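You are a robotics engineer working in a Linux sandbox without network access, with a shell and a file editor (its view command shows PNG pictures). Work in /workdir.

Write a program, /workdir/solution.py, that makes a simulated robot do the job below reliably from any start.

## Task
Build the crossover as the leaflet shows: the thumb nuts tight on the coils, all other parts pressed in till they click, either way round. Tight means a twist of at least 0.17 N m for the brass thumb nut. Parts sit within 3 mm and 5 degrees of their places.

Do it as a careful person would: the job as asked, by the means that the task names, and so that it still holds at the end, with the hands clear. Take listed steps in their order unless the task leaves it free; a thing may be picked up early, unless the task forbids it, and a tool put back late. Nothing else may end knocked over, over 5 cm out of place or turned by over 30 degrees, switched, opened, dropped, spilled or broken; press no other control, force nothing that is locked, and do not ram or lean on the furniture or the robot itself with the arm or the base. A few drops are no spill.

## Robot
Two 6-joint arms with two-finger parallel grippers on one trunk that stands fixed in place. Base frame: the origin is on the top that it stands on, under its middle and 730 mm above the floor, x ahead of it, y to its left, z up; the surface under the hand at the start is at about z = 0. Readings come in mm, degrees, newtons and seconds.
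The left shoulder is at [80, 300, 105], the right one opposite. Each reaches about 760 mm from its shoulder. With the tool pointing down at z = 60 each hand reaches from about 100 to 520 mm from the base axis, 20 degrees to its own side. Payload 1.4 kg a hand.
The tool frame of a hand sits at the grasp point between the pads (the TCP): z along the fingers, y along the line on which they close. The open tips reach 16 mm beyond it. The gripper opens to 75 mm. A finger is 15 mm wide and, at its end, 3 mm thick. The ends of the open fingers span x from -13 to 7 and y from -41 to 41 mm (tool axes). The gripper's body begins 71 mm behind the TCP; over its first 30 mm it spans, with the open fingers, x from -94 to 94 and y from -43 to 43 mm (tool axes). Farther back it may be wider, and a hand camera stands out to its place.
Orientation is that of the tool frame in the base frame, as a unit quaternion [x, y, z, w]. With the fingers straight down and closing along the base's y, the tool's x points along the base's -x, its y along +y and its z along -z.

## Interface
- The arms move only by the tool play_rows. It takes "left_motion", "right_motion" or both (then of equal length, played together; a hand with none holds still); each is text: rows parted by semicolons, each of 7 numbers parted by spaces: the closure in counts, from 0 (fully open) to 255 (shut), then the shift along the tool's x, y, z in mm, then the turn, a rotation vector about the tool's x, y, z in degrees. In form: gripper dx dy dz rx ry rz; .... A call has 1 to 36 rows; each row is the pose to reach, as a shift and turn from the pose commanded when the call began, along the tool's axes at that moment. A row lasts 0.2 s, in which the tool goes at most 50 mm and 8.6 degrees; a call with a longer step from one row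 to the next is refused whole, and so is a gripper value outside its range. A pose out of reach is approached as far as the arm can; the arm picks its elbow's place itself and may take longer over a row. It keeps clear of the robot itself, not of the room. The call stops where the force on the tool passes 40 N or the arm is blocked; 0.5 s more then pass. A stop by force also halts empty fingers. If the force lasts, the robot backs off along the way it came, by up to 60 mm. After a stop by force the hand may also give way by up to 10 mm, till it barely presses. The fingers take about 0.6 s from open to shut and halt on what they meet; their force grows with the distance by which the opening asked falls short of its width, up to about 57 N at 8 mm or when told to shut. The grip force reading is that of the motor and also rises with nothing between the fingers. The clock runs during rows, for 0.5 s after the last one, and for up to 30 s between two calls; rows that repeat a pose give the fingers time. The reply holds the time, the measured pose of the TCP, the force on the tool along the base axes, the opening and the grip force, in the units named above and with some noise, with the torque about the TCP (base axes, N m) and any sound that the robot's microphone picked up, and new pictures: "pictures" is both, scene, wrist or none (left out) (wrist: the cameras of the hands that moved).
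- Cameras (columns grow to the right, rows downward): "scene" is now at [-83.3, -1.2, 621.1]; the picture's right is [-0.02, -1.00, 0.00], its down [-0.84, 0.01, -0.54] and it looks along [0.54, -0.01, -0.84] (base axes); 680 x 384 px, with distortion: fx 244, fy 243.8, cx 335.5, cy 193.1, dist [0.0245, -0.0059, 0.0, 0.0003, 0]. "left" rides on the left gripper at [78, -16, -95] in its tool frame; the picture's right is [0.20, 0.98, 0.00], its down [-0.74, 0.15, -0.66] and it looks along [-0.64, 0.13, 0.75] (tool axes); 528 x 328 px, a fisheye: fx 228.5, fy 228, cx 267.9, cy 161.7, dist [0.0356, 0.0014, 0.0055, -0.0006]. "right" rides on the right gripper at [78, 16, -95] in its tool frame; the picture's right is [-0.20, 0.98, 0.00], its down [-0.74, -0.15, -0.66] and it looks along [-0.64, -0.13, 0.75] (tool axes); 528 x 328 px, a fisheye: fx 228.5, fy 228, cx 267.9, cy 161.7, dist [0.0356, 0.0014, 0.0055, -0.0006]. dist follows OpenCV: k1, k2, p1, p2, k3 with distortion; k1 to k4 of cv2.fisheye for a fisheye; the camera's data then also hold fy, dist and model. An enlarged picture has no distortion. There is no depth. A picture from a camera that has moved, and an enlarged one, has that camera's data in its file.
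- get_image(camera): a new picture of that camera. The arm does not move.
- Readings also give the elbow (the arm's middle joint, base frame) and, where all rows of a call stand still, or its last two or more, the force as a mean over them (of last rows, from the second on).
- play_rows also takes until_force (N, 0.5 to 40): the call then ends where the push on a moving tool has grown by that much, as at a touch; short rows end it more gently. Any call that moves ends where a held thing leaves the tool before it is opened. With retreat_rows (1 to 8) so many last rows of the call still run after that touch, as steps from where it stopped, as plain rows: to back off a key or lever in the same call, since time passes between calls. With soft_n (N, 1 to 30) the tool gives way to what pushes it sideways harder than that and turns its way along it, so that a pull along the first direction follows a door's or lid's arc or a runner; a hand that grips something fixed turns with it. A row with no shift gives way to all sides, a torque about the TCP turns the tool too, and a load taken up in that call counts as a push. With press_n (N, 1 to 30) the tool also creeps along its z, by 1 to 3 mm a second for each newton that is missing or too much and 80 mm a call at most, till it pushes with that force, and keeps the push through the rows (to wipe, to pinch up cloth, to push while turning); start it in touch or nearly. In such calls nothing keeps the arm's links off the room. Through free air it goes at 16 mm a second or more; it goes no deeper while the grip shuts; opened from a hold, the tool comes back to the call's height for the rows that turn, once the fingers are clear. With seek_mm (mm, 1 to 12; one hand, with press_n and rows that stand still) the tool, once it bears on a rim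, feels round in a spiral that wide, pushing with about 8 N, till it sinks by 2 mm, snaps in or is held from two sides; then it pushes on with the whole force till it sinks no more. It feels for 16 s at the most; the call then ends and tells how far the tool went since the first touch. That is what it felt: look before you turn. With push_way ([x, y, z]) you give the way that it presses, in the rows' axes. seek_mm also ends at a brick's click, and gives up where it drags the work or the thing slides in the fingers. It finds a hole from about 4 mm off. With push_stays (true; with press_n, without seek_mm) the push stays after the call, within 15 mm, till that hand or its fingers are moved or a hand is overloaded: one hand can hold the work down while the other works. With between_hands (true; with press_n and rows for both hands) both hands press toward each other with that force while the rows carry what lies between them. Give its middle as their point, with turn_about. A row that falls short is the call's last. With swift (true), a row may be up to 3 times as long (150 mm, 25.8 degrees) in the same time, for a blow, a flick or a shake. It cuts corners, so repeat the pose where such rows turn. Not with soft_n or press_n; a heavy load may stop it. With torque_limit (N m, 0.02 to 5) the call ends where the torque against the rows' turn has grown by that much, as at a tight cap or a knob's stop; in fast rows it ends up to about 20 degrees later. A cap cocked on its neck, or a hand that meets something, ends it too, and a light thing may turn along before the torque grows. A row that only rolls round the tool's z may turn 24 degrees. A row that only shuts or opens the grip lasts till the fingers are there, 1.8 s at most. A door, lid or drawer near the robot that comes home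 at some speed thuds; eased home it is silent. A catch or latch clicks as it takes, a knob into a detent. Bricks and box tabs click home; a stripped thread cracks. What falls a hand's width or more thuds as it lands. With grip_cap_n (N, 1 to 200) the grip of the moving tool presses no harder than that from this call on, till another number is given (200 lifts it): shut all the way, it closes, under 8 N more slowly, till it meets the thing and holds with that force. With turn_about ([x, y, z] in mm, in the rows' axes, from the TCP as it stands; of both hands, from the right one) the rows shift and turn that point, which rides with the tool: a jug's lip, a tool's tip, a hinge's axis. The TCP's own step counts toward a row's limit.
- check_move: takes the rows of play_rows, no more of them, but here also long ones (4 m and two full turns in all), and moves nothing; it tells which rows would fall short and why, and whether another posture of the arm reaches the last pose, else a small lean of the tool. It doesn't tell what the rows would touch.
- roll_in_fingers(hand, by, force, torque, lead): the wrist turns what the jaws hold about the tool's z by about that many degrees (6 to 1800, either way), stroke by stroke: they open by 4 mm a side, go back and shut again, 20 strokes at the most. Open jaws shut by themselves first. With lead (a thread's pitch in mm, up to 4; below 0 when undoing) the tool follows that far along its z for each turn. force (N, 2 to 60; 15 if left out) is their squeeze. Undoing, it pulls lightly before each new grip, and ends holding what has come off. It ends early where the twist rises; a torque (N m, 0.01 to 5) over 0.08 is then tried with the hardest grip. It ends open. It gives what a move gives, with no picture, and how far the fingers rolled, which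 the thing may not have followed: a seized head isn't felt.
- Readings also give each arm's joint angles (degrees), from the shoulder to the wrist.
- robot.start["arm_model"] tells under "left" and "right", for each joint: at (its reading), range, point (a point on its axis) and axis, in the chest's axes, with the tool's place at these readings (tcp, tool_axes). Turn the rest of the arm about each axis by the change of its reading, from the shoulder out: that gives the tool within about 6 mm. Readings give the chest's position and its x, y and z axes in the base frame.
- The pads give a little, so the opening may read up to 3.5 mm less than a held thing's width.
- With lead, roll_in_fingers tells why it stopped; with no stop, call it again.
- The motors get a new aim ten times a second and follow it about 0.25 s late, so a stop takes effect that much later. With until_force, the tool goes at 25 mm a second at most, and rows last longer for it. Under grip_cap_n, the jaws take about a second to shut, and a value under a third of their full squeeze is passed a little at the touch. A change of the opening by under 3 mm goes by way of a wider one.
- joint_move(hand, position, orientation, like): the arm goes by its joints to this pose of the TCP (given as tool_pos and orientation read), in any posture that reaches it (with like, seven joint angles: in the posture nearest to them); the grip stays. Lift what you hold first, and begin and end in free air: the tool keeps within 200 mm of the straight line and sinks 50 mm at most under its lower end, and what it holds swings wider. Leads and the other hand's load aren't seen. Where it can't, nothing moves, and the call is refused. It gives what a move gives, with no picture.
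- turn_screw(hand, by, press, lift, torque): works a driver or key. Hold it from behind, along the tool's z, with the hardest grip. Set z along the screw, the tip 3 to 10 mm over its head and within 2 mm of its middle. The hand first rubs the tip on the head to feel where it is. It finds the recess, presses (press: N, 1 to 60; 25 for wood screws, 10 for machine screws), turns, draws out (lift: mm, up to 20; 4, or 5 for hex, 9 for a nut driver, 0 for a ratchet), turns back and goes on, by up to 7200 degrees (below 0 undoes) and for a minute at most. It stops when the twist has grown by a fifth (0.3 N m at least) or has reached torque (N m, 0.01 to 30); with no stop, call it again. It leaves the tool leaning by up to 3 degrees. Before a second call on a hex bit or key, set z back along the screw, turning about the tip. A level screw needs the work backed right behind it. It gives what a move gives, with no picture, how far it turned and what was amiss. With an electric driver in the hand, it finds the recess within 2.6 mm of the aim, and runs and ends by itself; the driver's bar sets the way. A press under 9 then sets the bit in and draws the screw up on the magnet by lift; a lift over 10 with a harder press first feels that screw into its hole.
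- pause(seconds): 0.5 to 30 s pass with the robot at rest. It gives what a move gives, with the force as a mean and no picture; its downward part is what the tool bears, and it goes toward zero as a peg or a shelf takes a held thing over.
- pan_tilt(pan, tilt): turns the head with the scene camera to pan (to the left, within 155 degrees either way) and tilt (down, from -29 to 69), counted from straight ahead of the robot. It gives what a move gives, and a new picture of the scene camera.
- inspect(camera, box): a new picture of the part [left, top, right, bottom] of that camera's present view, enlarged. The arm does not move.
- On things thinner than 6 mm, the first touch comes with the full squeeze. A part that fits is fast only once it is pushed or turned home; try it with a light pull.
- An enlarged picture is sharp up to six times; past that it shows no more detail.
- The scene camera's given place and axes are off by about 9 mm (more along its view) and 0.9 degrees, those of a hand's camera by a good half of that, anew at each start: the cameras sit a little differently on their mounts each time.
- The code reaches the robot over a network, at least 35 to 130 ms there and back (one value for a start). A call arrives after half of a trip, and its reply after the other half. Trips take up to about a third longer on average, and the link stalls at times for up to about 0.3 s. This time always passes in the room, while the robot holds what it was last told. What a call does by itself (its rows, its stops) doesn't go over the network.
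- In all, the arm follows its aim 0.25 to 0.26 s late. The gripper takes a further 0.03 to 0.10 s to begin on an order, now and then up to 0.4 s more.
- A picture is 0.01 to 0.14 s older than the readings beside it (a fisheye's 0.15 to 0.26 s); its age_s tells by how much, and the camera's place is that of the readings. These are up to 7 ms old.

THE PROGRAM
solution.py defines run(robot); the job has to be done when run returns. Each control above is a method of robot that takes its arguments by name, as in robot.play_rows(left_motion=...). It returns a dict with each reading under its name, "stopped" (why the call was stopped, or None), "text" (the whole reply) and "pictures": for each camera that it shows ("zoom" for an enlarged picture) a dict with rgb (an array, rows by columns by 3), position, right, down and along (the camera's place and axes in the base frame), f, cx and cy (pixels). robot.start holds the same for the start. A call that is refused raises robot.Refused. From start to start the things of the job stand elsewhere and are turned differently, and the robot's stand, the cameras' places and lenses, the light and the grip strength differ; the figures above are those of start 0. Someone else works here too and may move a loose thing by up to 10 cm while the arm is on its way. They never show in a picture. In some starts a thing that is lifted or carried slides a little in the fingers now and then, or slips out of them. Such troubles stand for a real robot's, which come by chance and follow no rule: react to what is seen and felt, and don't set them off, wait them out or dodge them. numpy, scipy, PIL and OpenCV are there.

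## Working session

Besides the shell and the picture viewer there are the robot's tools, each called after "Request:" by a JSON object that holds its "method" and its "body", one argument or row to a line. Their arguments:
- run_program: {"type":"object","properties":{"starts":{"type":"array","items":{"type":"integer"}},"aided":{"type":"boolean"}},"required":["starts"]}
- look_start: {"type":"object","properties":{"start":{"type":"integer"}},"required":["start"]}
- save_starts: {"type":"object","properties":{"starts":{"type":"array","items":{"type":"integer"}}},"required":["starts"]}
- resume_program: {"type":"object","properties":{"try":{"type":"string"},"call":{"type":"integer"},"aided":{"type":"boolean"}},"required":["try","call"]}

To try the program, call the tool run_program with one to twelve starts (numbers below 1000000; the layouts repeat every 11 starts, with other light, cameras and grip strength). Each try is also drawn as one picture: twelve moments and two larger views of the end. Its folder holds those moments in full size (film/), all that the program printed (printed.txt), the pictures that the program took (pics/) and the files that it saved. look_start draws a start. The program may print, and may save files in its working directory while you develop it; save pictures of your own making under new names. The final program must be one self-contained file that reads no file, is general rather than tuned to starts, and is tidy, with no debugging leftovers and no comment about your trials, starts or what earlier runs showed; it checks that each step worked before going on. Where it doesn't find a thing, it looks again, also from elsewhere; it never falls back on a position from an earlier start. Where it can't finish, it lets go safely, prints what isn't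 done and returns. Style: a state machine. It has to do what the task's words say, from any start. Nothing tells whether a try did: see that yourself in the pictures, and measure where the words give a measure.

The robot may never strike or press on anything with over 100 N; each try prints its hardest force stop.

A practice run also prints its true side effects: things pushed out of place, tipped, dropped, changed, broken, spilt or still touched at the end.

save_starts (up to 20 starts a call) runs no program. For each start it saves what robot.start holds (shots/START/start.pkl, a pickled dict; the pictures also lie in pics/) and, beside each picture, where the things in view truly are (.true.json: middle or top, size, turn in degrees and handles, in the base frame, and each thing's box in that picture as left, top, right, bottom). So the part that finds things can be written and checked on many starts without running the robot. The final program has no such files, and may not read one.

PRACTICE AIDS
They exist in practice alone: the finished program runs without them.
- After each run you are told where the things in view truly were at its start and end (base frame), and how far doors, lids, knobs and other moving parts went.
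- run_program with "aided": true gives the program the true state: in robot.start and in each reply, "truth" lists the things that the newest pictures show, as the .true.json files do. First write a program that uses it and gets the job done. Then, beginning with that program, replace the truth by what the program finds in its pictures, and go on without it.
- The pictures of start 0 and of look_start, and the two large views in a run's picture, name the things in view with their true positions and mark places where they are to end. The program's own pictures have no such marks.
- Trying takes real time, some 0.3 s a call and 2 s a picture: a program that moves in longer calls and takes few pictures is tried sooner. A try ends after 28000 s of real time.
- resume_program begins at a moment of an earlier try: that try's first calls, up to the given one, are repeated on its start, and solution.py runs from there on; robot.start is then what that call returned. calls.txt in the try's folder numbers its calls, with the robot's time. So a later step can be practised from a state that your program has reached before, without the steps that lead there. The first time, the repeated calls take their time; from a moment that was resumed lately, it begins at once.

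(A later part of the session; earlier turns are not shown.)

View /workdir/v/m.png

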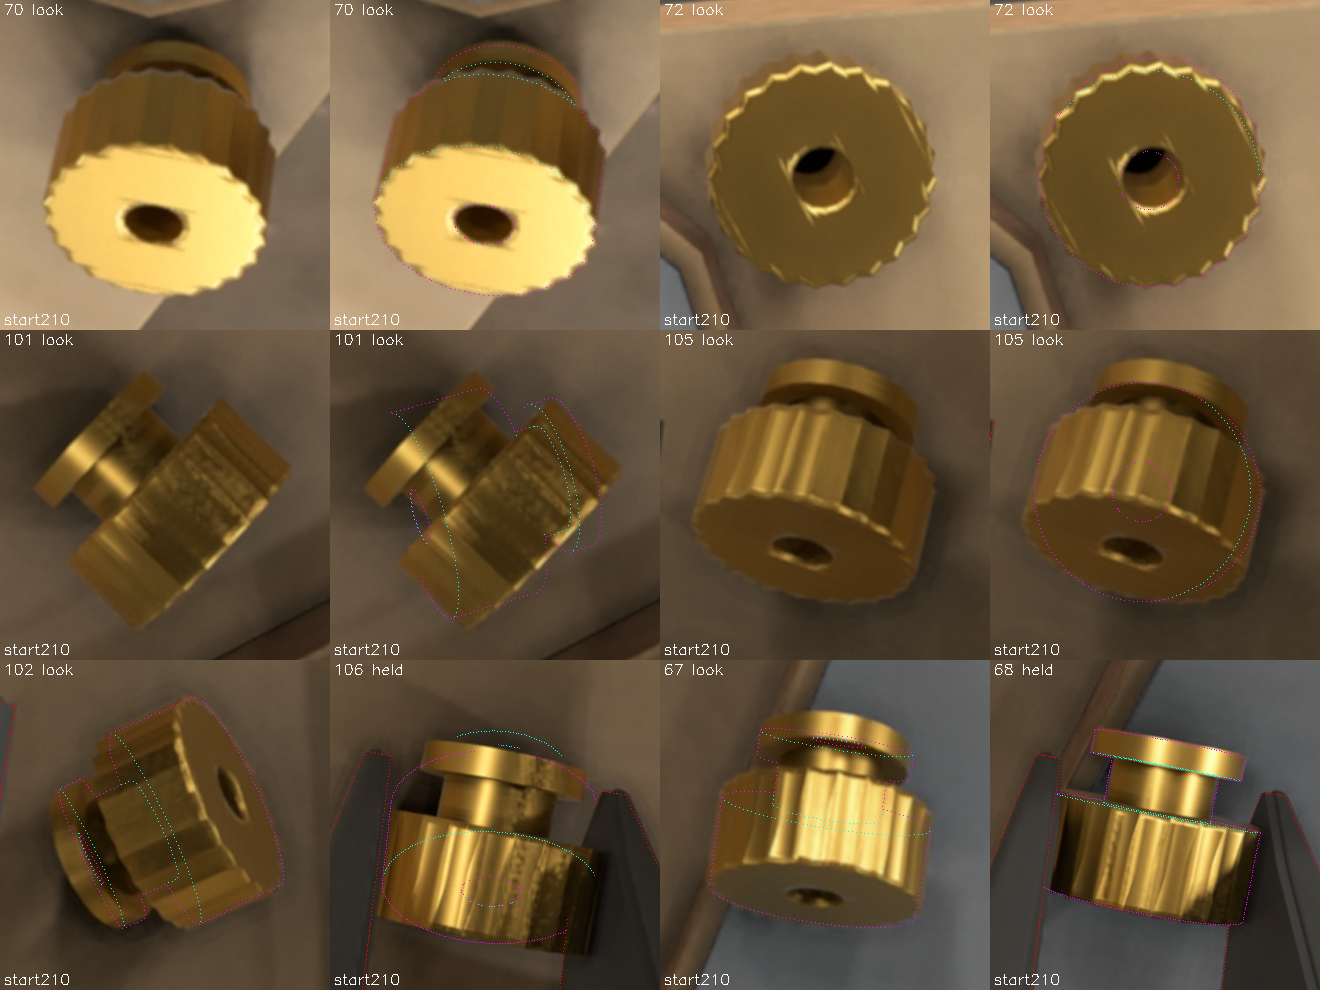

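```bash
cd /workdir && cat src/e_finding.py && sed -n 1,150p src/c_things.py
```

```text
# ----------------------------------------------------------------------------
# Finding parts: colours tell where to look, outlines what lies there and how.
# ----------------------------------------------------------------------------

class Part(Body):
    """A part at a pose, with measures of how well a picture bears that out."""

    def __init__(self, kind, matrix, score=0.0, support=0.0, colour=0.0):
        super().__init__(kind.solids, matrix)
        self.kind, self.score = kind, score
        self.quality = support + 0.5 * colour if support > 0.3 and colour > 0.1 else 0.0
        self.support, self.colour = support, colour  #DEV

    @property
    def position(self):
        return self.pose[:3, 3]


def likelihoods(colours):
    """How likely each material is to show each of these colours, anywhere between shade and glare."""
    shade, plain, glare = SHADES.swapaxes(0, 1)
    looks = np.concatenate([np.linspace(shade, plain, 5), np.linspace(plain, glare, 5)[1:]])
    total = np.zeros((len(colours), len(MATERIALS)))
    for look in looks:
        paling = look * (0, 0.14, 0.14)
        spreads = np.c_[np.full(len(look), 0.2), np.where(MIRRORS, 0.24, 0.13), 0.05 + 0.04 * norm(look[:, 1:])]
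        spreads = spreads[:, :, None] ** 2 * np.eye(3) + paling[:, :, None] * paling[:, None]
        roots = np.linalg.cholesky(np.linalg.inv(spreads))
        gaps = (colours - look[:, None]) @ roots.astype(np.float32)
        total += np.exp(-0.5 * np.einsum("mni,mni->nm", gaps, gaps)) / np.sqrt(np.linalg.det(2 * np.pi * spreads))
    return total / len(looks)


def backdrop(colours, mask, usual, spread):
    """The colour that prevails among the masked cells round each cell of a picture."""
    weights = mask.astype(np.float32)
    for _ in range(4):
        total = cv2.GaussianBlur(np.dstack([colours * weights[..., None], weights]), (0, 0), spread)
        local = (total[..., :3] + 1e-3 * usual) / (total[..., 3:] + 1e-3)
        weights = mask / (1 + ((colours - local) ** 2).sum(-1) / 0.15 ** 2) ** 2
    return local


def near(view, bodies, point, radius):
    """The bodies, cut down to the solids that can show around a point."""
    way = unit(point - view.eye)
    spread = radius / norm(point - view.eye)
    chosen = []
    for body in bodies:
        ways = apply(body.pose, [solid.centre for solid in body.solids]) - view.eye
        bounds = np.array([solid.bound for solid in body.solids])
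        keep = norm(np.cross(ways, way)) < bounds + spread * (norm(ways) + bounds)
        if keep.any():
            chosen.append(Body(list(itertools.compress(body.solids, keep)), body.pose))
    return chosen


class Finder:
    """Looks for loose parts in one view, given the bodies that are known to be there.

    slack is how far the ground may lie above or below its expected height.
    doubt tells for a part what speaks against it besides the picture.
    """

    def __init__(self, view, known, around, slack, doubt=lambda part: 0.0):
        self.view, self.known, self.slack, self.doubt = view, list(known), slack, doubt
        self.cell = 2.0 * view.scale(around)
        self.grid = pixel_grid((0, 0), view.size, self.cell)
        rays = view.rays(self.grid).reshape(-1, 3)
        expected = cast(self.known, view.eye, rays)[2]
        colours = view.sample(self.grid, 0.3 * self.cell)
        for material in map(MATERIALS.index, ("mat", "wood", "board")):
            mask = (expected == material).reshape(self.grid.shape[:2])
            view.backdrops[material] = backdrop(colours, mask, COLOURS[material], 11)
        likeness, ground = self.weigh(colours.reshape(-1, 3), self.grid.reshape(-1, 2), expected)
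        likeness[:, :MATERIALS.index("brass")] = 0
        likeness /= (likeness.sum(1) + 2 * ground)[:, None]
        likeness[np.arange(len(expected)), expected] = 0
        self.likeness = likeness.reshape(*self.grid.shape[:2], -1).astype(np.float32)

    def weigh(self, colours, pixels, behind):
        """How likely the colours at some pixels are on each material, and on what is known to be there."""
        materials = likelihoods(colours)
        gaps = (colours - self.view.colours_of(behind, pixels)) / (0.11, 0.06, 0.04)
        plain = 150 * np.exp(-0.5 * (gaps ** 2).sum(1)) * np.isin(behind, list(self.view.backdrops))
        return materials, plain + 0.2 * materials[np.arange(len(behind)), behind] + 0.02

    def spots(self, kind):
        """Points on the table at which the kind's colours gather, the strongest first."""
        size = min(kind.size) / 2.0
        likeness = self.likeness[..., kind.colours].sum(-1)
        heap = cv2.GaussianBlur(likeness, (0, 0), 0.4 * size) - cv2.GaussianBlur(likeness, (0, 0), 0.6 * kind.bound)
        peaks = (heap == ndimage.maximum_filter(heap, int(kind.bound * 0.8) | 1)) & (heap > 0.08)
        rays = self.view.rays(self.grid[peaks][np.argsort(-heap[peaks])])
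        rays = rays[rays[:, 2] < -0.15]
        points = self.view.eye + rays * ((MAT_TOP + kind.size[2] / 2 - self.view.eye[2]) / rays[:, 2:])
        return points[((points[:, :2] > WORK_LOW) & (points[:, :2] < WORK_HIGH)).all(1)]

    def find_all(self, kinds, least=0.8):
        """A part for each entry of a list of kinds, as far as they show; the clear cases are settled first."""
        found = []
        for quality, tries in ((1.0, 1), (least, 8)):
            missing = Counter(kinds) - Counter(part.kind for part in found)
            for kind in sorted(missing, key=lambda kind: -np.prod(kind.size)):
                found += self.find(kind, missing[kind], self.spots(kind)[:missing[kind] + tries], quality)
        return found

    def find(self, kind, count, spots, least):
        """Up to so many parts of a kind."""
        found = []
        for spot in spots:
            if sum(part.quality > 1.1 for part in found) >= count:
                break
            if all(norm((spot - part.position)[:2]) > 0.7 * kind.bound for part in found):
                found += self.best(kind, [spot], least, found)
        found = sorted(found, key=lambda part: -part.quality)[:count]
        for part in found:
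            self.claim(part)
        return found

    def best(self, kind, spots, least, taken=()):
        """The best part at any of these spots that is none of the known ones, in a list that may be empty."""
        taken = [*taken, *(body for body in self.known if isinstance(body, Part))]
        parts = [part for part in (self.recognise(kind, spot) for spot in spots)
                 if part and all(other.distance(part.position) > 2 for other in taken)]
        for part in parts:
            part.quality -= self.doubt(part)
        return sorted((part for part in parts if part.quality > least), key=lambda part: part.score)[-1:]

    def claim(self, part):
        """Count the part as known from now on."""
        self.known.append(part)
        rays = self.view.rays(self.grid).reshape(-1, 3)
        covered = (cast([part], self.view.eye, rays)[1] == 0).reshape(self.grid.shape[:2])
        self.likeness[ndimage.binary_dilation(covered)] = 0

    def recognise(self, kind, spot):
        """The pose that best explains the picture around a spot."""
        view, scale = self.view, self.view.scale(spot)
        others = near(view, self.known, spot, 2 * kind.bound)
        rests = list(kind.rests(20, kind.two_faced))
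        rise = uphill(spot, kind.bound + 14)
        if rise.any():
            rests += [spin(*(lean * np.cross(rise, Z))) @ rest
                      for rest in rests if kind.tilt(rest) < 1 for lean in (12, 24)]
        guesses = []
        for rest in rests:
            guess = self.lay(kind, pose(rest[:3, :3], spot), 0)
            edges = visible_edges(view, Body(kind.solids, guess), others, 0.16 * kind.bound * scale)
            if len(edges.points) >= 10:
                pixels, merit = best_shift(view, edges, 0.36 * kind.bound * scale, 0.07 * kind.bound * scale)
                guesses.append((merit, self.lay(kind, guess, pixels)))
        tried = []
        for _, guess in sorted(guesses, key=lambda guess: -guess[0]):
            ups = [kind.twin(other, guess)[:3, 2] for other in tried]
            if len(tried) < 5 and all(angle_between(up, guess[:3, 2]) > (8 if abs(up[2]) > 0.5 else 50) for up in ups):
                tried.append(guess)
        parts = [part for guess in tried for part in self.refine(kind, guess, others)]
        return max(parts, key=lambda part: part.score * (1.05 if kind.tilt(part.pose) < 30 else 1.0), default=None)

    def lay(self, kind, matrix, pixels):
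        """The pose moved by so many pixels and put down on the ground there."""
        leaning = 5 < kind.tilt(matrix) < 45
        for level in LEVELS:
            laid = self.view.slide(matrix, pixels, level + kind.below(matrix))
            lowest = apply(laid, kind.points[(kind.points @ laid[2, :3]).argmin()])
            if ground_level(lowest if leaning else laid[:3, 3]) >= level:
                break
        return laid

    def settle(self, kind, matrix, others):
        """The pose moved along the line of sight to the nearest touch with the ground."""
        ray = unit(matrix[:3, 3] - self.view.eye)
        moves = np.arange(-20, 20.1, 0.25)
        points = apply(matrix, kind.points) + moves[:, None, None] * ray
        gaps = np.min([body.distance(points).min(1) for body in others], axis=0)
        touches = moves[:-1][(gaps[:-1] > 0) & (gaps[1:] <= 0)]
        return shift(*(ray * min(touches, key=abs, default=0))) @ matrix

    def refine(self, kind, guess, others):
        """Fits of a part as it would lie flat on each level of the ground or, where that is uneven, lean."""
        view, scale = self.view, self.view.scale(guess[:3, 3])
        steps, spacing = np.maximum(scale * np.array([0.9, 0.55, 0.3]), 0.8), 0.08 * kind.bound * scale

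        def fit(start, sway, steps):
            prior = information((8, 8, self.slack), (sway, sway, 20))
            return fit_part(view, kind, start, others, prior, steps, spacing)

        parts, flat = [], np.abs(guess[2, :3]).max() > 0.999
        for level in LEVELS if flat else ():
            laid = view.slide(guess, 0, level + kind.below(guess))
            if level in (ground_level(laid[:3, 3] + 3 * way) for way in (X, -X, Y, -Y)):
                part = self.judge(kind, fit(laid, 0.1, steps), others)
                outline = apply(part.pose, kind.points) * (1, 1, 0) + (level + 5) * Z
                part.score *= 1.06 if min(body.distance(outline).min() for body in others) > -3 else 0.95
                parts.append(part)
        if not parts or uphill(guess[:3, 3], kind.bound + 3).any() or ground_level(guess[:3, 3]) == BOARD_TOP:
            leaning = self.settle(kind, fit(guess, 8, steps[:2]).pose, others)
            leaning = self.judge(kind, fit(leaning, 8, steps[1:]), others)
            parts += [leaning] if self.propped(leaning) else []
        return parts

    def propped(self, part):
        """Whether there is anything under a part on which it could lean."""
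        points = apply(part.pose, 1.1 * part.kind.points)
        levels = {ground_level(point) for point in points}
        return (len(levels) > 1 or (np.abs(points[:, :2]) < np.array(BOARD_SIZE) / 2 + 8).all(1).any()
                or any(other.distance(points).min() < 3 for other in self.known if isinstance(other, Part)))

    def judge(self, kind, fit, others):
        """Weigh the colours that a fitted part covers and the edges that it meets."""
        view = self.view
        scale = view.scale(along_ray(fit.pose, view.eye, fit.pose[:3, 3] - view.eye, BOARD_TOP)[:3, 3])
        corners = view.project(apply(fit.pose, kind.points))
        step = 0.06 * kind.bound * scale
        grid = pixel_grid(corners.min(0), corners.max(0), step).reshape(-1, 2)
        grid = grid[view.inside(grid)]
        rays = view.rays(grid)
        depth, _, material, _ = cast([Body(kind.solids, fit.pose)], view.eye, rays)
        behind, _, ground, _ = cast(others, view.eye, rays)
        seen = (depth < behind + 3) & (material >= 0)
        if np.isin(material[seen], kind.colours).sum() < 20:
            return Part(kind, fit.pose)
        own, other = self.weigh(view.sample(grid[seen][None], 0.3 * step)[0], grid[seen], ground[seen])
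        agreement = np.clip(np.log(own[np.arange(len(own)), material[seen]] / other + 1e-9) / 2.5, -1, 1)
        agreement = np.where(view.overexposed(grid[seen]), np.maximum(agreement, 0.2), agreement)
        score = agreement.sum() * (step / scale) ** 2 + 6 * fit.evidence / scale
        return Part(kind, fit.pose, score, fit.support, agreement[np.isin(material[seen], kind.colours)].mean())


# ----------------------------------------------------------------------------
# The kit. The board's frame lies in the middle of its top: x away from the
# robot, y to the left. A part's frame lies in its middle, z up.
# ----------------------------------------------------------------------------

PALETTE = {  # in shade, in plain light and in glare
    "mat": ((76, 79, 83), (113, 117, 125), (140, 145, 153)),
    "wood": ((72, 58, 45), (134, 113, 90), (225, 212, 195)),
    "board": ((20, 55, 34), (36, 80, 54), (70, 110, 85)),
    "trace": ((32, 80, 50), (52, 112, 72), (103, 150, 118)),
    "finger": ((32, 31, 31), (50, 49, 51), (79, 78, 77)),
    "bore": ((29, 18, 8), (62, 56, 46), (90, 84, 76)),
    "steel": ((70, 66, 60), (140, 141, 142), (229, 235, 245)),
    "brass": ((56, 44, 22), (120, 92, 40), (240, 211, 130)),
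    "copper": ((68, 33, 13), (145, 75, 35), (255, 204, 152)),
    "white": ((98, 93, 87), (200, 195, 188), (232, 230, 226)),
    "black": ((23, 22, 21), (42, 38, 34), (112, 110, 110)),
    "green": ((42, 78, 41), (71, 136, 75), (115, 190, 122)),
    "orange": ((131, 70, 32), (200, 104, 36), (250, 190, 150)),
    "yellow": ((100, 79, 20), (170, 138, 31), (248, 237, 169)),
    "blue": ((29, 49, 94), (46, 71, 128), (164, 182, 231)),
    "red": ((88, 27, 21), (135, 41, 37), (220, 154, 158)),
}
MATERIALS = list(PALETTE)
METALS = np.isin(MATERIALS, ("brass", "copper", "steel"))
MIRRORS = np.isin(MATERIALS, ("black", "steel"))  # they take on the tint of what is near


def colour_of(rgb):
    """Log brightness and two coordinates of hue, which count for more since shade leaves them alone."""
    basis = np.array([[1 / 3, 1 / 3, 1 / 3], [3 ** 0.5, 0, -3 ** 0.5], [-1, 2, -1]], np.float32)
    return np.log(np.asarray(rgb, np.float32) + 10) @ basis.T


SHADES = colour_of(list(PALETTE.values()))
COLOURS = SHADES[:, 1]

BOARD_SIZE, MAT_SIZE = (160, 310), (330, 740)
LEVELS = BOARD_TOP, MAT_TOP, TABLE_TOP = 0.0, -11.1, -22.1
WORK_LOW, WORK_HIGH = np.array([-290, -420]), np.array([290, 400])
TABLE_SIDES = (-420, 384)
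STUDS = {"large coil": (40, 85), "medium coil": (40, 8), "small coil": (40, -60)}
COILS = {"large coil": (29, 30), "medium coil": (24, 26), "small coil": (19, 22)}
RINGS = {"yellow": (-37, 95), "blue": (-37, 47), "red": (-37, 3), "black": (-37, -36)}
CANS = {"yellow": (17, 45), "blue": (14.5, 40), "red": (12, 35), "black": (10.5, 30)}
CLIPS = [(-40, -72), (-40, -105)]
TERMINALS = [(0, 139), (0, -139)]
FUSE_HOLDER = (48, -112)
STUD_END, RING_HEIGHT, WALL_HEIGHT = 11.0, 8.0, 6.0


def board_solids():
    solids = [box("board", BOARD_SIZE, -1.6, 0), box("wood", BOARD_SIZE, MAT_TOP, -1.6)]
    solids += [box("trace", (4.8, 240), 0, 0.03, (x, 0)) for x in (1.7, -68.2)]
    solids += [Drum("steel", 2.7, 0, 0.8, (72 * a, 147 * b)) for a in (-1, 1) for b in (-1, 1)]
    for name, (x, y) in STUDS.items():
        radius, height = COILS[name]
        solids += [Drum("brass", 3.1, height, height + STUD_END, (x, y)),
                   Drum("board", 3.0, 0, height, (x, y)),
                   Drum("white", radius + 1.5, 0, 0.06, (x - 0.25, y), radius - 0.2),
                   box("trace", (36, 4.8), 0, 0.03, (21, y))]
    for colour, (x, y) in RINGS.items():
        radius = CANS[colour][0] + 0.35
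        solids += [Drum("white", radius + 4, 0, RING_HEIGHT, (x, y), radius),
                   Drum(colour, radius, 0, 0.1, (x, y)), box("trace", (70, 4.8), 0, 0.03, (-33, y))]
    for (x, y), side in itertools.product(CLIPS, (-1, 1)):
        solids += [box("brass", (30, 2.4), 0, WALL_HEIGHT, (x, y + 7.65 * side)),
                   box("brass", (2.4, 8), 0, WALL_HEIGHT, (x + 25.6 * side, y))]
    sockets = [(*at, 36.9, 16.9) for at in TERMINALS] + [(*FUSE_HOLDER, 10.9, 28.9)]
    for (x, y, length, width), side in itertools.product(sockets, (-1, 1)):
        solids += [box("black", (length + 4, 2), 0, WALL_HEIGHT, (x, y + side * (width / 2 + 1))),
                   box("black", (2, width), 0, WALL_HEIGHT, (x + side * (length / 2 + 1), y))]
    return solids


def mat_solids():
    """The mat on its panel, with the cradle that holds the board."""
    length, width = np.array(MAT_SIZE) / 2

    def outline(inset, heights):
        corner = [(20 * np.cos(a) - 20 - inset, 20 * np.sin(a) - 20 - inset) for a in np.radians([0, 45, 90])]
        return [(a * (length + x), b * (width + y), z)
                for x, y in corner for a in (-1, 1) for b in (-1, 1) for z in heights]

    solids = [Hull("mat", outline(1.5, (MAT_TOP - 1, MAT_TOP))), Hull("wood", outline(0, (TABLE_TOP, MAT_TOP - 0.5)))]
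    for side in (-1, 1):
        solids += [box("black", (6, 124), MAT_TOP, MAT_TOP + 8, (84 * side, 0)),
                   box("black", (64, 6), MAT_TOP, MAT_TOP + 8, (0, 159 * side))]
    return solids


def table_solids():
    """The table over a dark floor."""
    right, left = TABLE_SIDES
    return [box("wood", (1200, left - right), TABLE_TOP - 20, TABLE_TOP, (100, (left + right) / 2)),
            box("black", (20000, 20000), -760, -750)]


def leaflet_solids():
    """A slanted card with its props. Its frame lies in the middle of its foot."""
    return [Hull("white", [(x, y, z) for y in (-211, 211) for x, z in ((0, 0), (0, 8), (146, 264), (146, 0))])]


def coil_solids(radius, height):
    top = height / 2
    return [Drum("white", radius, top - 1.5, top, bore=3.5), Drum("white", radius, -top, 1.5 - top, bore=3.5),
            Drum("copper", radius - 1.4, 1.5 - top, top - 1.5), Drum("bore", 3.5, 0.1 - top, top - 0.1)]


def nut_solids():
    return [Drum("brass", 12.15, -1.4, 9.1, bore=3.3), Drum("brass", 6.3, -6.8, -1.4),
            Drum("brass", 8.85, -9.5, -6.8, bore=3.3), Drum("bore", 3.3, -9.4, 9.0)]


def can_solids(colour, radius, height):
    top = height / 2
    return [barrel(colour, radius + 0.35, -top, top - 0.35, 0.55), Drum("steel", 0.47 * radius, top + 0.1, top + 0.2)]


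def resistor_solids():
    return [box("white", (38.6, 12), -8.5, 8.5, bevel=1.1),
            *(box("steel", (4.7, 12), -8.5, 8.5, (x, 0), 1.0) for x in (-21.65, 21.65))]


def terminal_solids():
    return [box("green", (36, 16), -10, 10, bevel=1.0),
            *(Drum("steel", 2.5, 10, 11.3, (x, 0)) for x in (-13.5, -4.5, 4.5, 13.5))]


def fuse_solids():
    return [box("orange", (27.4, 9.4), -5.1, 11, bevel=0.95), box("steel", (28, 10), -11, -5.1, bevel=0.9)]


@dataclass(eq=False)
class Kind:
    """A kind of part; handle is the height at which it is held.

    A two-faced part looks the same upside down, and a reversible one may also go in that way.
    """
    name: str
    size: tuple
    solids: list
    two_faced: bool = False
    reversible: bool = False
    handle: float = 0.0

    def __post_init__(self):
        self.round = self.size[0] == self.size[1]
```

```bash
cd /workdir && cat src/d_vision.py; cat kidx.py; cat tdl.py | head -60; cat rebuild.py | head -60
```

```text
# ----------------------------------------------------------------------------
# Pictures, and fitting a body's pose to the edges in them.
# ----------------------------------------------------------------------------

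def camera_pose(picture):
    axes = np.array([picture["right"], picture["down"], picture["along"]]).T
    return pose(Rotation.from_matrix(axes).as_matrix(), picture["position"])


def pixel_grid(low, high, step):
    return np.stack(np.meshgrid(np.arange(low[0], high[0], step), np.arange(low[1], high[1], step)), -1)


def mosaic(tiles):
    """One picture made of overlapping enlargements from the same camera."""
    f = np.mean([tile["f"] for tile in tiles])
    corners = np.array([(np.array([(0, 0), tile["rgb"].shape[1::-1]]) - (tile["cx"], tile["cy"])) * f / tile["f"]
                        for tile in tiles])
    low = corners.min((0, 1))
    width, height = (corners.max((0, 1)) - low - 1).astype(int)
    total = np.zeros((height, width, 4), np.float32)
    for tile, corner in zip(tiles, corners[:, 0]):
        inset = [np.minimum(np.arange(size), np.arange(size)[::-1]) for size in tile["rgb"].shape[:2]]
        weight = np.minimum(np.minimum.outer(*inset), 12)[..., None] ** 2
        layer = np.dstack([tile["rgb"] * weight, weight]).astype(np.float32)
        total += cv2.warpAffine(layer, np.c_[np.eye(2) * f / tile["f"], corner - low], (width, height))
    rgb = (total[..., :3] / np.maximum(total[..., 3:], 1e-6)).astype(np.uint8)
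    return dict(tiles[0], rgb=rgb, f=f, cx=-low[0], cy=-low[1])


class View:
    """An undistorted picture with its camera's pose."""

    def __init__(self, picture, camera, light=0.0):
        self.pose = camera
        self.f, self.middle = picture["f"], np.array([picture["cx"], picture["cy"]])
        self.rgb = np.asarray(picture["rgb"])
        self.size = np.array(self.rgb.shape[1::-1])
        self.colours = colour_of(self.rgb)
        self.light = light  # the camera's brightness and colour cast
        self.backdrops = {}  # for a material of the ground, a coarse picture of its colour
        self._blurred = {}

    @property
    def eye(self):
        return self.pose[:3, 3]

    def project(self, points):
        local = apply(inverse(self.pose), points)
        return self.middle + self.f * local[..., :2] / np.maximum(local[..., 2:], 1.0)

    def rays(self, pixels):
        flat = (np.asarray(pixels) - self.middle) / self.f
        return unit(np.concatenate([flat, np.ones_like(flat[..., :1])], -1)) @ self.pose[:3, :3].T

    def scale(self, point):
        """Pixels to the mm at a point."""
        return self.f / norm(point - self.eye)

    def slide(self, matrix, pixels, level):
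        """The pose moved by so many pixels and to a given height."""
        ray = self.rays(self.project(matrix[:3, 3]) + pixels)
        return along_ray(matrix, self.eye, ray, level)

    def inside(self, pixels, border=2):
        return ((pixels >= border) & (pixels <= self.size - 1 - border)).all(-1)

    def sample(self, pixels, blur):
        blur = round(blur * 4) / 4
        if blur not in self._blurred:
            self._blurred[blur] = cv2.GaussianBlur(self.colours, (0, 0), blur)
        return cv2.remap(self._blurred[blur], pixels.astype(np.float32), None, cv2.INTER_LINEAR,
                         borderMode=cv2.BORDER_REPLICATE) - self.light

    def overexposed(self, pixels):
        columns, rows = pixels.round().astype(int).T
        return self.rgb[rows, columns].max(-1) > 247

    def colours_of(self, materials, pixels):
        """The colours that materials should have at these pixels."""
        colours = COLOURS[materials]
        for material, backdrop in self.backdrops.items():
            columns, rows = (pixels * backdrop.shape[1::-1] / self.size).astype(int).T
            colours = np.where((materials == material)[..., None], backdrop[rows, columns], colours)
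        return colours

    def glare(self, pixels):
        """How much level faces glare at these pixels, from 0 to 1, judged by how the wood pales."""
        wood = MATERIALS.index("wood")
        _, plain, glaring = SHADES[wood, :, 1]
        return np.clip((plain - self.colours_of(np.full(len(pixels), wood), pixels)[:, 1]) / (plain - glaring), 0, 1)

    def light_on_mat(self, bodies):
        """The camera's brightness and colour cast, as the mat shows them."""
        grid = pixel_grid((0, 0), self.size, 8)
        mat = MATERIALS.index("mat")
        shows = cast(bodies, self.eye, self.rays(grid).reshape(-1, 3))[2] == mat
        return self.light + np.median(self.sample(grid, 1.0).reshape(-1, 3)[shows], axis=0) - COLOURS[mat]


@dataclass
class Edges:
    """Points on a body's visible edges, with the steps of hue and brightness expected across each."""
    points: np.ndarray
    pixels: np.ndarray
    normals: np.ndarray
    hues: np.ndarray
    lights: np.ndarray
    sure: np.ndarray  # which of them must show in any light


def visible_edges(view, body, others, spacing):
    eye = apply(inverse(body.pose), view.eye)
    segments = np.concatenate([solid.outline(eye) for solid in body.solids])
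    along = segments[:, 1] - segments[:, 0]
    ends = view.project(apply(body.pose, segments))
    lengths = np.minimum(norm(ends[:, 1] - ends[:, 0]), 2000)
    total = np.cumsum(lengths)
    marks = np.arange(spacing / 2, total[-1], spacing)
    index = np.searchsorted(total, marks)
    points = segments[index, 1] - along[index] * ((total[index] - marks) / lengths[index])[:, None]
    pixels = view.project(apply(body.pose, points))
    seen = view.inside(pixels, 4)
    points, pixels, index = points[seen], pixels[seen], index[seen]
    tangent = unit(view.project(apply(body.pose, points + 0.1 * unit(along[index]))) - pixels)
    normals = np.c_[tangent[:, 1], -tangent[:, 0]]
    rays = view.rays(np.vstack([pixels - 0.25 * normals, pixels + 0.25 * normals]))
    depth, owner, material, facing = (a.reshape(2, len(points), *a.shape[1:])
                                      for a in cast([body, *others], view.eye, rays))
    distance = norm(points - eye)
    slack = 0.3 + distance / view.f
    visible = (((owner == 0) & (np.abs(depth - distance) < 4 * slack)).any(0)
               & (depth > distance - 4 * slack).all(0) & (material >= 0).all(0))
    crease = ((facing[0] * facing[1]).sum(1) < 0.8) & (material[0] != MATERIALS.index("finger"))
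    keep = visible & ((material[0] != material[1]) | crease)
    shade = view.colours_of(material[:, keep], pixels[keep])
    glaring = view.glare(pixels[keep]) * (facing[:, keep, 2] > 0.9) * (owner[:, keep] == 0)
    shade += glaring[..., None] * (SHADES[material[:, keep], 2] - shade)
    shade[..., 0] += 0.45 * (facing[:, keep, 2] - 1)
    steps = shade[1] - shade[0]
    doubt = np.where(METALS[material[:, keep]].any(0), 0.6, 0.3)
    hues, lights = steps[:, 1:], steps[:, :1] + doubt[:, None] * (-1, 1)
    mirrored = (material[:, keep] == MATERIALS.index("steel")).any(0) & (owner[:, keep] != 0).any(0)
    sure = np.hypot(norm(hues) * ~mirrored, np.clip(0, *lights.T)) > 0.2
    return Edges(points[keep], pixels[keep], normals[keep], hues, lights, sure)


def edge_strength(change, edges):
    """How well changes of colour match the expected steps."""
    light, hue = change[..., 0], change[..., 1:]
    expected = np.clip(1.4 * light, edges.lights[:, :1], edges.lights[:, 1:])
    size = np.sqrt((edges.hues ** 2).sum(1)[:, None] + expected ** 2) + 1e-6
    match = np.maximum((hue @ edges.hues[:, :, None])[..., 0] + light * expected, 0) / size
    return match * match * match / (np.einsum("...i,...i", change, change) + 1e-9) / np.maximum(size, 0.6)


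def edge_profiles(view, edges, step, count=12):
    """Edge strength at offsets along each edge's normal."""
    offsets = step * np.arange(-count - 1, count + 2)
    line = view.sample(edges.pixels[:, None] + offsets[:, None] * edges.normals[:, None], 0.3 + 0.5 * step)
    return offsets[1:-1], edge_strength(line[:, 2:] - line[:, :-2], edges)


def best_shift(view, edges, reach, step):
    """The shift of the whole outline in the picture that meets most edges, and how well."""
    grid = step * np.arange(-int(reach / step), int(reach / step) + 1)
    shifts = np.stack(np.meshgrid(grid, grid), -1).reshape(-1, 2)
    moved = edges.pixels[:, None] + shifts
    across = step * edges.normals[:, None]
    blur = 0.3 + 0.5 * step
    change = view.sample(moved + across, blur) - view.sample(moved - across, blur)
    merit = (np.minimum(edge_strength(change, edges), 0.5) - 0.12).sum(0)
    return shifts[merit.argmax()], merit.max()


def information(shift_spread, turn_spread, axes=np.eye(3), about=np.zeros(3)):
    """Weight matrix of a pose known to these spreads along and about the axes, at a point off its origin."""
    local = np.block([[axes.T, axes.T @ np.radians(np.cross(np.eye(3), about)).T], [np.zeros((3, 3)), axes.T]])
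    local /= np.r_[np.ones(3) * shift_spread, np.ones(3) * turn_spread][:, None]
    return local.T @ local


@dataclass
class Fit:
    pose: np.ndarray
    support: float
    evidence: float


def fit_pose(view, body, others, prior, steps, spacing=5.0, expected=None):
    """Move the body until its edges lie on those of the picture.

    prior weighs the departure from the expected pose, by default the first one.
    steps are the pixel sizes of the search, from coarse to fine.
    """
    now = body.pose
    expected = now if expected is None else expected
    result = Fit(now, 0.0, 0.0)
    for step in steps:
        edges = visible_edges(view, Body(body.solids, now), others, spacing)
        if len(edges.points) < 12:
            return Fit(now, 0.0, 0.0)
        offsets, strength = edge_profiles(view, edges, step)
        peak = (strength[:, 1:-1] >= strength[:, :-2]) & (strength[:, 1:-1] > strength[:, 2:])
        curve = np.minimum(strength[:, :-2] - 2 * strength[:, 1:-1] + strength[:, 2:], -1e-6)
        places = offsets[1:-1] + step * np.clip((strength[:, :-2] - strength[:, 2:]) / (2 * curve), -0.5, 0.5)
        merit = peak * np.minimum(strength[:, 1:-1], 0.6) ** 2
        for spread in step * np.array([5, 4, 3, 2.2, 1.6, 1.2]):
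            points, pivot = apply(now, edges.points), now[:3, 3]
            pixels = view.project(points)
            gaps = places - ((pixels - edges.pixels) * edges.normals).sum(1)[:, None]
            share = merit * np.exp(-0.5 * (gaps / spread) ** 2)
            share /= share.sum(1, keepdims=True) + 0.006
            trust = share.sum(1)
            local = apply(inverse(view.pose), points)
            gradient = np.c_[edges.normals, -(edges.normals * local[:, :2]).sum(1) / local[:, 2]]
            gradient = (gradient * view.f / local[:, 2:]) @ view.pose[:3, :3].T
            jacobian = np.c_[gradient, np.radians(np.cross(points - pivot, gradient))]
            scale = min(1.0, 60 / len(points)) / (0.5 * spread) ** 2
            weight = scale * (jacobian.T * trust) @ jacobian
            pull = scale * jacobian.T @ (share * gaps).sum(1) + prior @ difference(expected, now, pivot)
            now = nudge(now, np.linalg.solve(weight + prior, pull), pivot)
        counts = np.where(edges.sure, 1, 0.1 + 0.4 * trust)
        evidence = (trust - 0.5) @ np.where(edges.sure, 1, 0.6) * spacing
        result = Fit(now, trust @ counts / max(counts.sum(), 10), evidence)
    return result


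def fit_part(view, kind, start, others, prior, steps, spacing):
    """Fit a part; a round one is kept from spinning, which would not show."""
    if kind.round:
        prior = prior + information(np.inf, (np.inf, np.inf, 0.01), start[:3, :3])
    return fit_pose(view, Body(kind.solids, start), others, prior, steps, spacing)


def search_pose(view, guesses, solids, others, reach, step, spacing=9.0):
    """Of some guessed poses, each shifted by up to so many pixels, the one that meets most edges."""
    best, found = -np.inf, guesses[0]
    for guess in guesses:
        edges = visible_edges(view, Body(solids, guess), others, spacing)
        if len(edges.points) >= 12:
            pixels, merit = best_shift(view, edges, reach, step)
            if merit > best:
                anchor = apply(guess, edges.points.mean(0))
                moved = view.eye + view.rays(view.project(anchor) + pixels) * norm(anchor - view.eye)
                best, found = merit, shift(*(moved - anchor)) @ guess
    return found
from ov import *
import os
def index(runs):
    out=[]
    for r in runs:
        for f in sorted(glob.glob(f'/workdir/runs/{r}/k*.pkl')):
            d=pickle.load(open(f,'rb')); out.append(dict(run=r,n=int(os.path.basename(f)[1:-4]),tag=d['tag'],kind=d['kind'],seated=d['seated'],free=d['held'] is None,ok=d['ok'],body=d['body']))
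    return out
from kidx import *
run,n=sys.argv[1],int(sys.argv[2])
d=load_k(run,n); v=d['view']; k=KN[d['kind']]; pt=np.array([float(a) for a in sys.argv[3:6]]) if len(sys.argv)>3 else d['B'].pose[:3,3]
L=[]
for i in [i for i in index([run]) if i['tag']=='board' and i['kind'] is None][:14]:
    e=load_k(run,i['n'])
    if e['arm'][0]==d['arm'][0]: L.append(e['view'].light_on_mat([*e['fixed'],*e['P'],Body(finger_solids(e['arm'][2])+PALM,e['tool'])]))
v.light=np.median(L,0)
sc=[*d['fixed'],*[Part(KN[n],p) for n,p in d['parts']],Body(finger_solids(d['arm'][2])+PALM,d['tool'])]
F=Finder(v,sc,pt,1.5); r=F.refine; ims=[]
def refine(kind,guess,others):
    out=r(kind,guess,others); print('guess',step_of(guess).round(),round(kind.tilt(guess)))
    for p in out: print('   ',step_of(p.pose).round(),'tilt',round(kind.tilt(p.pose)),round(p.score),round(p.support,2),round(p.colour,2))
    return out
F.refine=refine
sp=F.spots(k); f=F.best(k,[pt,*sp[norm((sp-pt)[:,:2])<k.bound+26][:2]],0.3)
print([(step_of(p.pose).round(),k.tilt(p.pose)) for p in f])
from kidx import *
import lib2
lib2.log=lambda *a:None; lib2.keep=lambda *a:None
class FR:
    def __init__(s,K): s.start=pickle.load(open(f'/workdir/shots/{K%11}/start.pkl','rb')); s.Refused=KeyError
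def rebuild(run,n,leaf=(205,0)):
    K=int(run.split('start')[1]); job=Job(FR(K)); C=pickle.load(open(f'/workdir/runs/{run}/calib.pkl','rb'))
    for a,(h,s,v,b,m) in zip(job.arms,C):
        c=a.calibration; c.samples,c.values,c.base,c.mount=s,v,b,m; J,P,_=map(np.array,zip(*s)); c.usual_bend=c._bend(J,P,v).mean(0); a.joints=a.PARK.copy(); a.parked=True
    L=[l for l in open(f'/workdir/runs/{run}/log.txt') if 'leaflet' in l][0]; st=np.array(L[L.index('[')+1:L.index(']')].split(),float)
    job.fixed.append(Body(LEAFLET,motion(st))); job.head.base=C[0][3]; job.map_room()
    d=load_k(run,n); job.loose=[Part(KN[k],p) for k,p in d['parts']]; job.room.furnish(job.loose); job.held=d['held']
    return job,d
```

```bash
cd /workdir && sed -n 150,260p src/c_things.py; cat ov.py | head -40; cat build.py; cat cfg.py; export OMP_NUM_THREADS=1; for n in 101 105 102 67; do echo == $n; python tdl.py 037_start210 $n; done
```

```text
        self.round = self.size[0] == self.size[1]
        self.spins = np.array([spin(z=angle) for angle in range(0, 360, 15 if self.round else 180)])
        self.symmetries = np.concatenate([self.spins, self.spins @ spin(x=180)][:1 + self.reversible])
        self.points = np.vstack([solid.points for solid in self.solids])
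        self.bound = norm(self.points).max()
        self.colours = sorted({MATERIALS.index(solid.material) for solid in self.solids
                               if solid.material not in ("steel", "bore")})

    def rests(self, step, either_way):
        """The orientations in which it can lie on level ground; either_way takes top and bottom as the same."""
        bases = [(np.eye(4), True), (spin(x=90), False)]
        bases += [] if either_way else [(spin(x=180), True)]
        bases += [] if self.round else [(spin(y=90), False)]
        for base, axis_up in bases:
            period = step if axis_up and self.round else 180 if axis_up or either_way else 360
            for angle in range(0, period, step):
                yield spin(z=angle) @ base

    def tilt(self, orientation):
        """How far from upright it looks."""
        tilt = angle_between(orientation[:3, 2], Z)
        return min(tilt, 180 - tilt) if self.two_faced else tilt

    def twin(self, matrix, model):
        """Of the poses that look the same, the one nearest to a model."""
        if self.two_faced and matrix[:3, 2] @ model[:3, 2] < 0:
            matrix = matrix @ spin(x=180)
        relative = matrix[:3, :3].T @ model[:3, :3]
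        angle = np.degrees(np.arctan2(relative[1, 0] - relative[0, 1], relative[0, 0] + relative[1, 1]))
        return matrix @ spin(z=angle if self.round else 180 * round(angle / 180))

    def below(self, orientation):
        """How far it reaches below its middle."""
        return -(self.points @ orientation[2, :3]).min()

    def levelled(self, matrix, ground):
        """The pose that it falls into on level ground."""
        axes = np.vstack([matrix[:3, :3].T, -matrix[:3, :3].T])
        up = axes[axes[:, 2].argmax()]
        if self.round and abs(matrix[2, 2]) < 0.7:
            up = unit(Z - matrix[2, 2] * matrix[:3, 2])
        rotation = align(up, Z) @ matrix[:3, :3]
        return pose(rotation, (*matrix[:2, 3], ground + self.below(rotation)))


@dataclass(eq=False)
class Place:
    """Where a part is to end, and how far it slides in to get there."""
    kind: Kind
    at: tuple
    floor: float
    depth: float
    fixing: str
    heading: float = 0.0

    @property
    def pose(self):
        return shift(*self.at, self.floor + self.kind.size[2] / 2) @ spin(z=self.heading)

    @property
    def hover(self):
        """How far above its place a part is carried."""
        return self.depth + 14

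    @property
    def push(self):
        """The force in newtons with which a part may land on the rim without turning in the fingers."""
        return min(160 / self.kind.size[0], 7) if self.fixing == "click" else 1.5


def kit_places():
    """The places in the leaflet's order."""
    nut = Kind("thumb nut", (25, 25, 19), nut_solids(), handle=4.0)
    resistor = Kind("resistor", (48, 12, 17), resistor_solids(), two_faced=True)
    terminal = Kind("terminal block", (36, 16, 20), terminal_solids())
    fuse = Kind("fuse", (28, 10, 22), fuse_solids())
    places = []
    for name, (radius, height) in COILS.items():
        coil = Kind(name, (2 * radius, 2 * radius, height), coil_solids(radius, height),
                    two_faced=True, reversible=True)
        places.append(Place(coil, STUDS[name], 0, height + STUD_END, "loose"))
    places += [Place(nut, STUDS[name], height, STUD_END, "thread") for name, (_, height) in COILS.items()]
    places += [Place(resistor, at, 0, WALL_HEIGHT, "click") for at in CLIPS]
    places += [Place(terminal, at, 0, WALL_HEIGHT, "click") for at in TERMINALS]
    places += [Place(fuse, FUSE_HOLDER, 0, WALL_HEIGHT, "click", 90)]
    for colour, (radius, height) in reversed(CANS.items()):
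        can = Kind(f"{colour} capacitor", (2 * radius, 2 * radius, height), can_solids(colour, radius, height))
        places.append(Place(can, RINGS[colour], 0, RING_HEIGHT, "click"))
    return places


def ground_level(point):
    """Height of the board, the mat or the table under a point."""
    for size, level in ((BOARD_SIZE, BOARD_TOP), (MAT_SIZE, MAT_TOP)):
        if (np.abs(point[:2]) < np.array(size) / 2).all():
            return level
    return TABLE_TOP


def uphill(point, radius):
    """The way towards a step in the ground near a point; zero if there is none."""
    ways = [turn((0, 0, angle)) @ X for angle in range(0, 360, 30)]
    rise = sum(ground_level(point + radius * way) * way for way in ways)
    return unit(rise) if norm(rise) > 1 else np.zeros(3)


BOARD, MAT, TABLE, LEAFLET = board_solids(), mat_solids(), table_solids(), leaflet_solids()
GROUND, PLACES = MAT + TABLE, kit_places()
KINDS = list(dict.fromkeys(place.kind for place in PLACES))  #DEV
from lib2 import *
import sys, pickle
KN={k.name:k for k in KINDS}
def load_k(run,n):
    d=pickle.load(open(f'/workdir/runs/{run}/k{n:03d}.pkl','rb')); im=cv2.imread(f'/workdir/runs/{run}/k{n:03d}_raw.png')
    v=View(dict(rgb=im[:,:,::-1],f=d['f'],cx=d['middle'][0],cy=d['middle'][1]),d['pose']); d['view']=v
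    act=[a for a in d['arms'] if not a[3]]; a=act[-1] if act else d['arms'][0]; d['arm']=a
    d['tool']=v.pose@inverse(a[1]); d['fing']=Body(finger_solids(a[2]),d['tool'])
    d['P']=[Body(KN[n].solids,p) for n,p in d['parts']]
    d['fixed']=[Body(BOARD,np.eye(4)),Body(GROUND,np.eye(4))]
    d['B']=Body(KN[d['kind']].solids,d['body']) if d['tag'] in('held','look') and d['kind'] and d['body'] is not None else None
    if d['tag']=='board' and d['held'] is not None: d['B']=Body(KN[d['kind']].solids,d['tool']@d['held'])
    return d
def overlay(run,n,z=1,crop=None,raw=False):
    d=load_k(run,n); v=d['view']; B=[d['B']] if d['B'] else []
    if raw: im=cv2.resize(np.ascontiguousarray(v.rgb[:,:,::-1]),None,fx=z,fy=z,interpolation=cv2.INTER_CUBIC)
    else:
        im=draw(v,d['fixed'][0],[d['fixed'][1],d['fing'],*B,*d['P']],5,z=z,col=(0,255,255))
        im=draw(v,d['fing'],[*d['fixed'],*B,*d['P']],4,im=im,z=z,col=(0,0,255))
        if B: im=draw(v,B[0],[*d['fixed'],d['fing'],*d['P']],3,im=im,z=z)
    if crop and B:
        c=v.project(B[0].pose[:3,3])*z; r=crop*v.scale(B[0].pose[:3,3])*z
        im=cv2.getRectSubPix(im,(int(2*r),int(2*r)),(float(round(c[0]))+.5*(1-int(2*r)%2),float(round(c[1]))+.5*(1-int(2*r)%2)))
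    cv2.putText(im,f"{n} {d['tag']}",(3,14),0,.5,(255,255,255),1)
    return im
if __name__=='__main__':
    run=sys.argv[1]; cols=int(sys.argv[2]); z=float(sys.argv[3]); crop=float(sys.argv[4])
    ims=[overlay(run,int(n.rstrip('r')),z,crop,n.endswith('r')) for n in sys.argv[5:]]
    print([i.shape for i in ims]); mont(ims,cols,'/workdir/v/m.png')
import glob, sys, re
s=''.join(open(f).read() for f in sorted(glob.glob('/workdir/src/*.py')))
if len(sys.argv)>1 and sys.argv[1]=='final':
    s=''.join(l for l in s.splitlines(True) if not l.rstrip().endswith('#DEV'))
else:
    s+=open('/workdir/devtail.py').read()+(open(sys.argv[1]).read() if len(sys.argv)>1 else '')
compile(s,'solution.py','exec'); open('/workdir/solution.py','w').write(s); print(len(s.splitlines()),'lines')
VERBOSE=False; SEATED=False
== 101
guess [-202.  164.  -10.   64.   77.   77.] 90
    [-202.  164.  -10.   60.   82.   82.] tilt 90 134 0.4 0.47
guess [-199.  164.  -10.   52.  -91.  -91.] 90
    [-195.  166.  -16.   46.  -97.  -97.] tilt 90 229 0.43 0.73
guess [-198.  165.  -10.   89.  -16.  -16.] 90
    [-194.  167.  -17.   90.   -9.   -9.] tilt 90 244 0.44 0.75
guess [-193.  167.  -13.  180.    0.    0.] 180
    [-195.  167.  -11. -180.    0.   -0.] tilt 180 119 0.42 0.47
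guess [-199.  166.  -10.   86.   31.   31.] 90
    [-194.  165.  -18.   87.   27.   27.] tilt 90 156 0.45 0.56
guess [-203.  165.  -10.   64.   77.   77.] 90
    [-201.  166.  -14.   66.   74.   74.] tilt 90 142 0.42 0.46
guess [-198.  165.  -10.   52.  -91.  -91.] 90
    [-195.  166.  -15.   42. -100. -100.] tilt 90 242 0.47 0.71
guess [-198.  166.  -10.   89.  -16.  -16.] 90
    [-194.  167.  -17.   90.  -10.  -10.] tilt 90 236 0.45 0.74
guess [-194.  167.  -13.  180.    0.    0.] 180
    [-196.  166.  -10. -180.    0.   -0.] tilt 180 95 0.36 0.46
guess [-200.  163.  -10.    0.  127.  127.] 90
    [-203.  166.   -4.   28. -112. -111.] tilt 90 18 0.23 0.49
[(array([-194.,  167.,  -17.,   90.,   -9.,   -9.]), 90.01028852145949)]
== 105
guess [-199.  163.  -13.    0.    0.    0.] 0
    [-199.  162.  -18.    0.   -0.    0.] tilt 0 363 0.64 0.8
guess [-199.  163.  -10.   90.    0.    0.] 90
    [-201.  165.   -1.   90.    1.    1.] tilt 90 335 0.55 0.77
guess [-201.  162.  -10.   52.   91.   91.] 90
    [-201.  162.   -9.   59.   83.   83.] tilt 90 376 0.62 0.78
guess [-199.  161.  -13.  180.    0.    0.] 180
    [-198.  159.  -19. -180.    0.    0.] tilt 180 260 0.57 0.78
guess [-199.  163.  -10.   38. -104. -104.] 90
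    [-199.  163.   -9.   35. -106. -106.] tilt 90 346 0.57 0.8
guess [-200.  164.  -10.   90.    0.    0.] 90
    [-199.  164.   -7.   90.    1.    1.] tilt 90 336 0.57 0.8
guess [-199.  163.  -13.    0.    0.    0.] 0
    [-199.  162.  -18.    0.   -0.    0.] tilt 0 363 0.64 0.8
guess [-200.  162.  -10.   52.   91.   91.] 90
    [-201.  162.   -9.   60.   83.   83.] tilt 90 380 0.61 0.79
guess [-199.  162.  -13.  180.    0.    0.] 180
    [-199.  162.  -13. -180.    0.   -0.] tilt 180 339 0.64 0.8
guess [-199.  163.  -10.   38. -104. -104.] 90
    [-199.  163.  -10.   35. -106. -106.] tilt 90 352 0.58 0.8
[(array([-199.,  162.,  -18.,    0.,   -0.,    0.]), 0.02746487501680875)]
== 102
guess [-196.  166.  -13.  180.    0.    0.] 180
    [-196.  167.  -15. -180.   -0.   -0.] tilt 180 263 0.51 0.74
guess [-198.  166.  -10.   52.   91.   91.] 90
    [-198.  166.   -8.   57.   86.   86.] tilt 90 460 0.72 0.8
guess [-198.  166.  -10.   86.  -31.  -31.] 90
    [-197.  166.  -14.   85.  -33.  -33.] tilt 90 279 0.51 0.7
guess [-198.  165.  -13.    0.    0.    0.] 0
    [-196.  167.  -15.    0.   -0.   -0.] tilt 0 253 0.52 0.62
guess [-199.  166.  -10.   64.  -77.  -77.] 90
    [-198.  166.  -13.   60.  -82.  -82.] tilt 90 228 0.45 0.74
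guess [-196.  166.  -13.  180.    0.    0.] 180
    [-196.  167.  -15. -180.   -0.   -0.] tilt 180 266 0.51 0.73
guess [-198.  166.  -10.   52.   91.   91.] 90
    [-198.  166.   -8.   57.   85.   86.] tilt 90 460 0.71 0.8
guess [-197.  166.  -13.    0.    0.    0.] 0
    [-196.  167.  -15.    0.   -0.   -0.] tilt 0 260 0.53 0.63
guess [-198.  166.  -10.   86.  -31.  -31.] 90
    [-197.  165.  -13.   85.  -34.  -34.] tilt 90 284 0.52 0.71
guess [-199.  165.  -10.   21. -116. -116.] 90
    [-198.  165.  -11.   19. -117. -117.] tilt 90 276 0.49 0.76
[(array([-198.,  166.,   -8.,   57.,   86.,   86.]), 89.8517409300645)]
== 67
guess [-157.  172.   -2.  180.    0.    0.] 180
    [-155.  171.  -11. -180.    0.   -0.] tilt 180 350 0.57 0.74
    [-157.  174.   -3.  156.   -0.   -6.] tilt 155 366 0.59 0.72
guess [-159.  174.    1.   89.   16.   16.] 90
    [-159.  173.    2.   89.   11.   11.] tilt 90 474 0.68 0.79
    [-159.  174.    2.   98.   15.   13.] tilt 99 547 0.78 0.79
guess [-159.  173.    1.   64.  -77.  -77.] 90
    [-158.  172.   -1.   64.  -76.  -76.] tilt 90 362 0.53 0.76
    [-158.  172.   -3.   61.  -67.  -78.] tilt 82 487 0.69 0.77
guess [-161.  173.    1.   64.   77.   77.] 90
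    [-162.  173.    0.   61.   80.   81.] tilt 90 377 0.57 0.74
    [-162.  173.    3.   59.   77.   82.] tilt 86 355 0.58 0.73
guess [-159.  172.   -2.    0.    0.    0.] 0
    [-158.  171.   -9.   -0.   -0.   -0.] tilt 0 299 0.5 0.69
    [-158.  171.   -8.  -29.   30.    0.] tilt 42 368 0.62 0.7
guess [-157.  173.   -2.  180.    0.    0.] 180
    [-155.  171.   -9.  180.    0.   -0.] tilt 180 340 0.56 0.74
    [-157.  174.   -3.  156.    0.   -7.] tilt 155 334 0.56 0.72
guess [-159.  174.    1.   89.   16.   16.] 90
    [-159.  173.    2.   89.   12.   12.] tilt 90 466 0.68 0.79
    [-159.  174.   -1.  108.   18.   14.] tilt 109 476 0.69 0.73
guess [-162.  174.    1.   64.   77.   77.] 90
    [-161.  173.   -1.   63.   78.   79.] tilt 90 360 0.56 0.72
    [-156.  174.   -1.   43.   65.   94.] tilt 68 231 0.43 0.63
guess [-159.  174.    1.   64.  -77.  -77.] 90
    [-158.  172.    1.   65.  -76.  -76.] tilt 90 352 0.52 0.75
    [-158.  172.   -3.   61.  -68.  -78.] tilt 82 483 0.69 0.76
guess [-158.  174.    1.    0.  127.  127.] 90
    [-158.  174.   -6.   32.  109.  109.] tilt 90 246 0.43 0.77
    [-158.  174.   -3.   35.   96.  115.] tilt 81 249 0.44 0.78
[(array([-159.,  174.,    2.,   98.,   15.,   13.]), 98.91913957051888)]
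```

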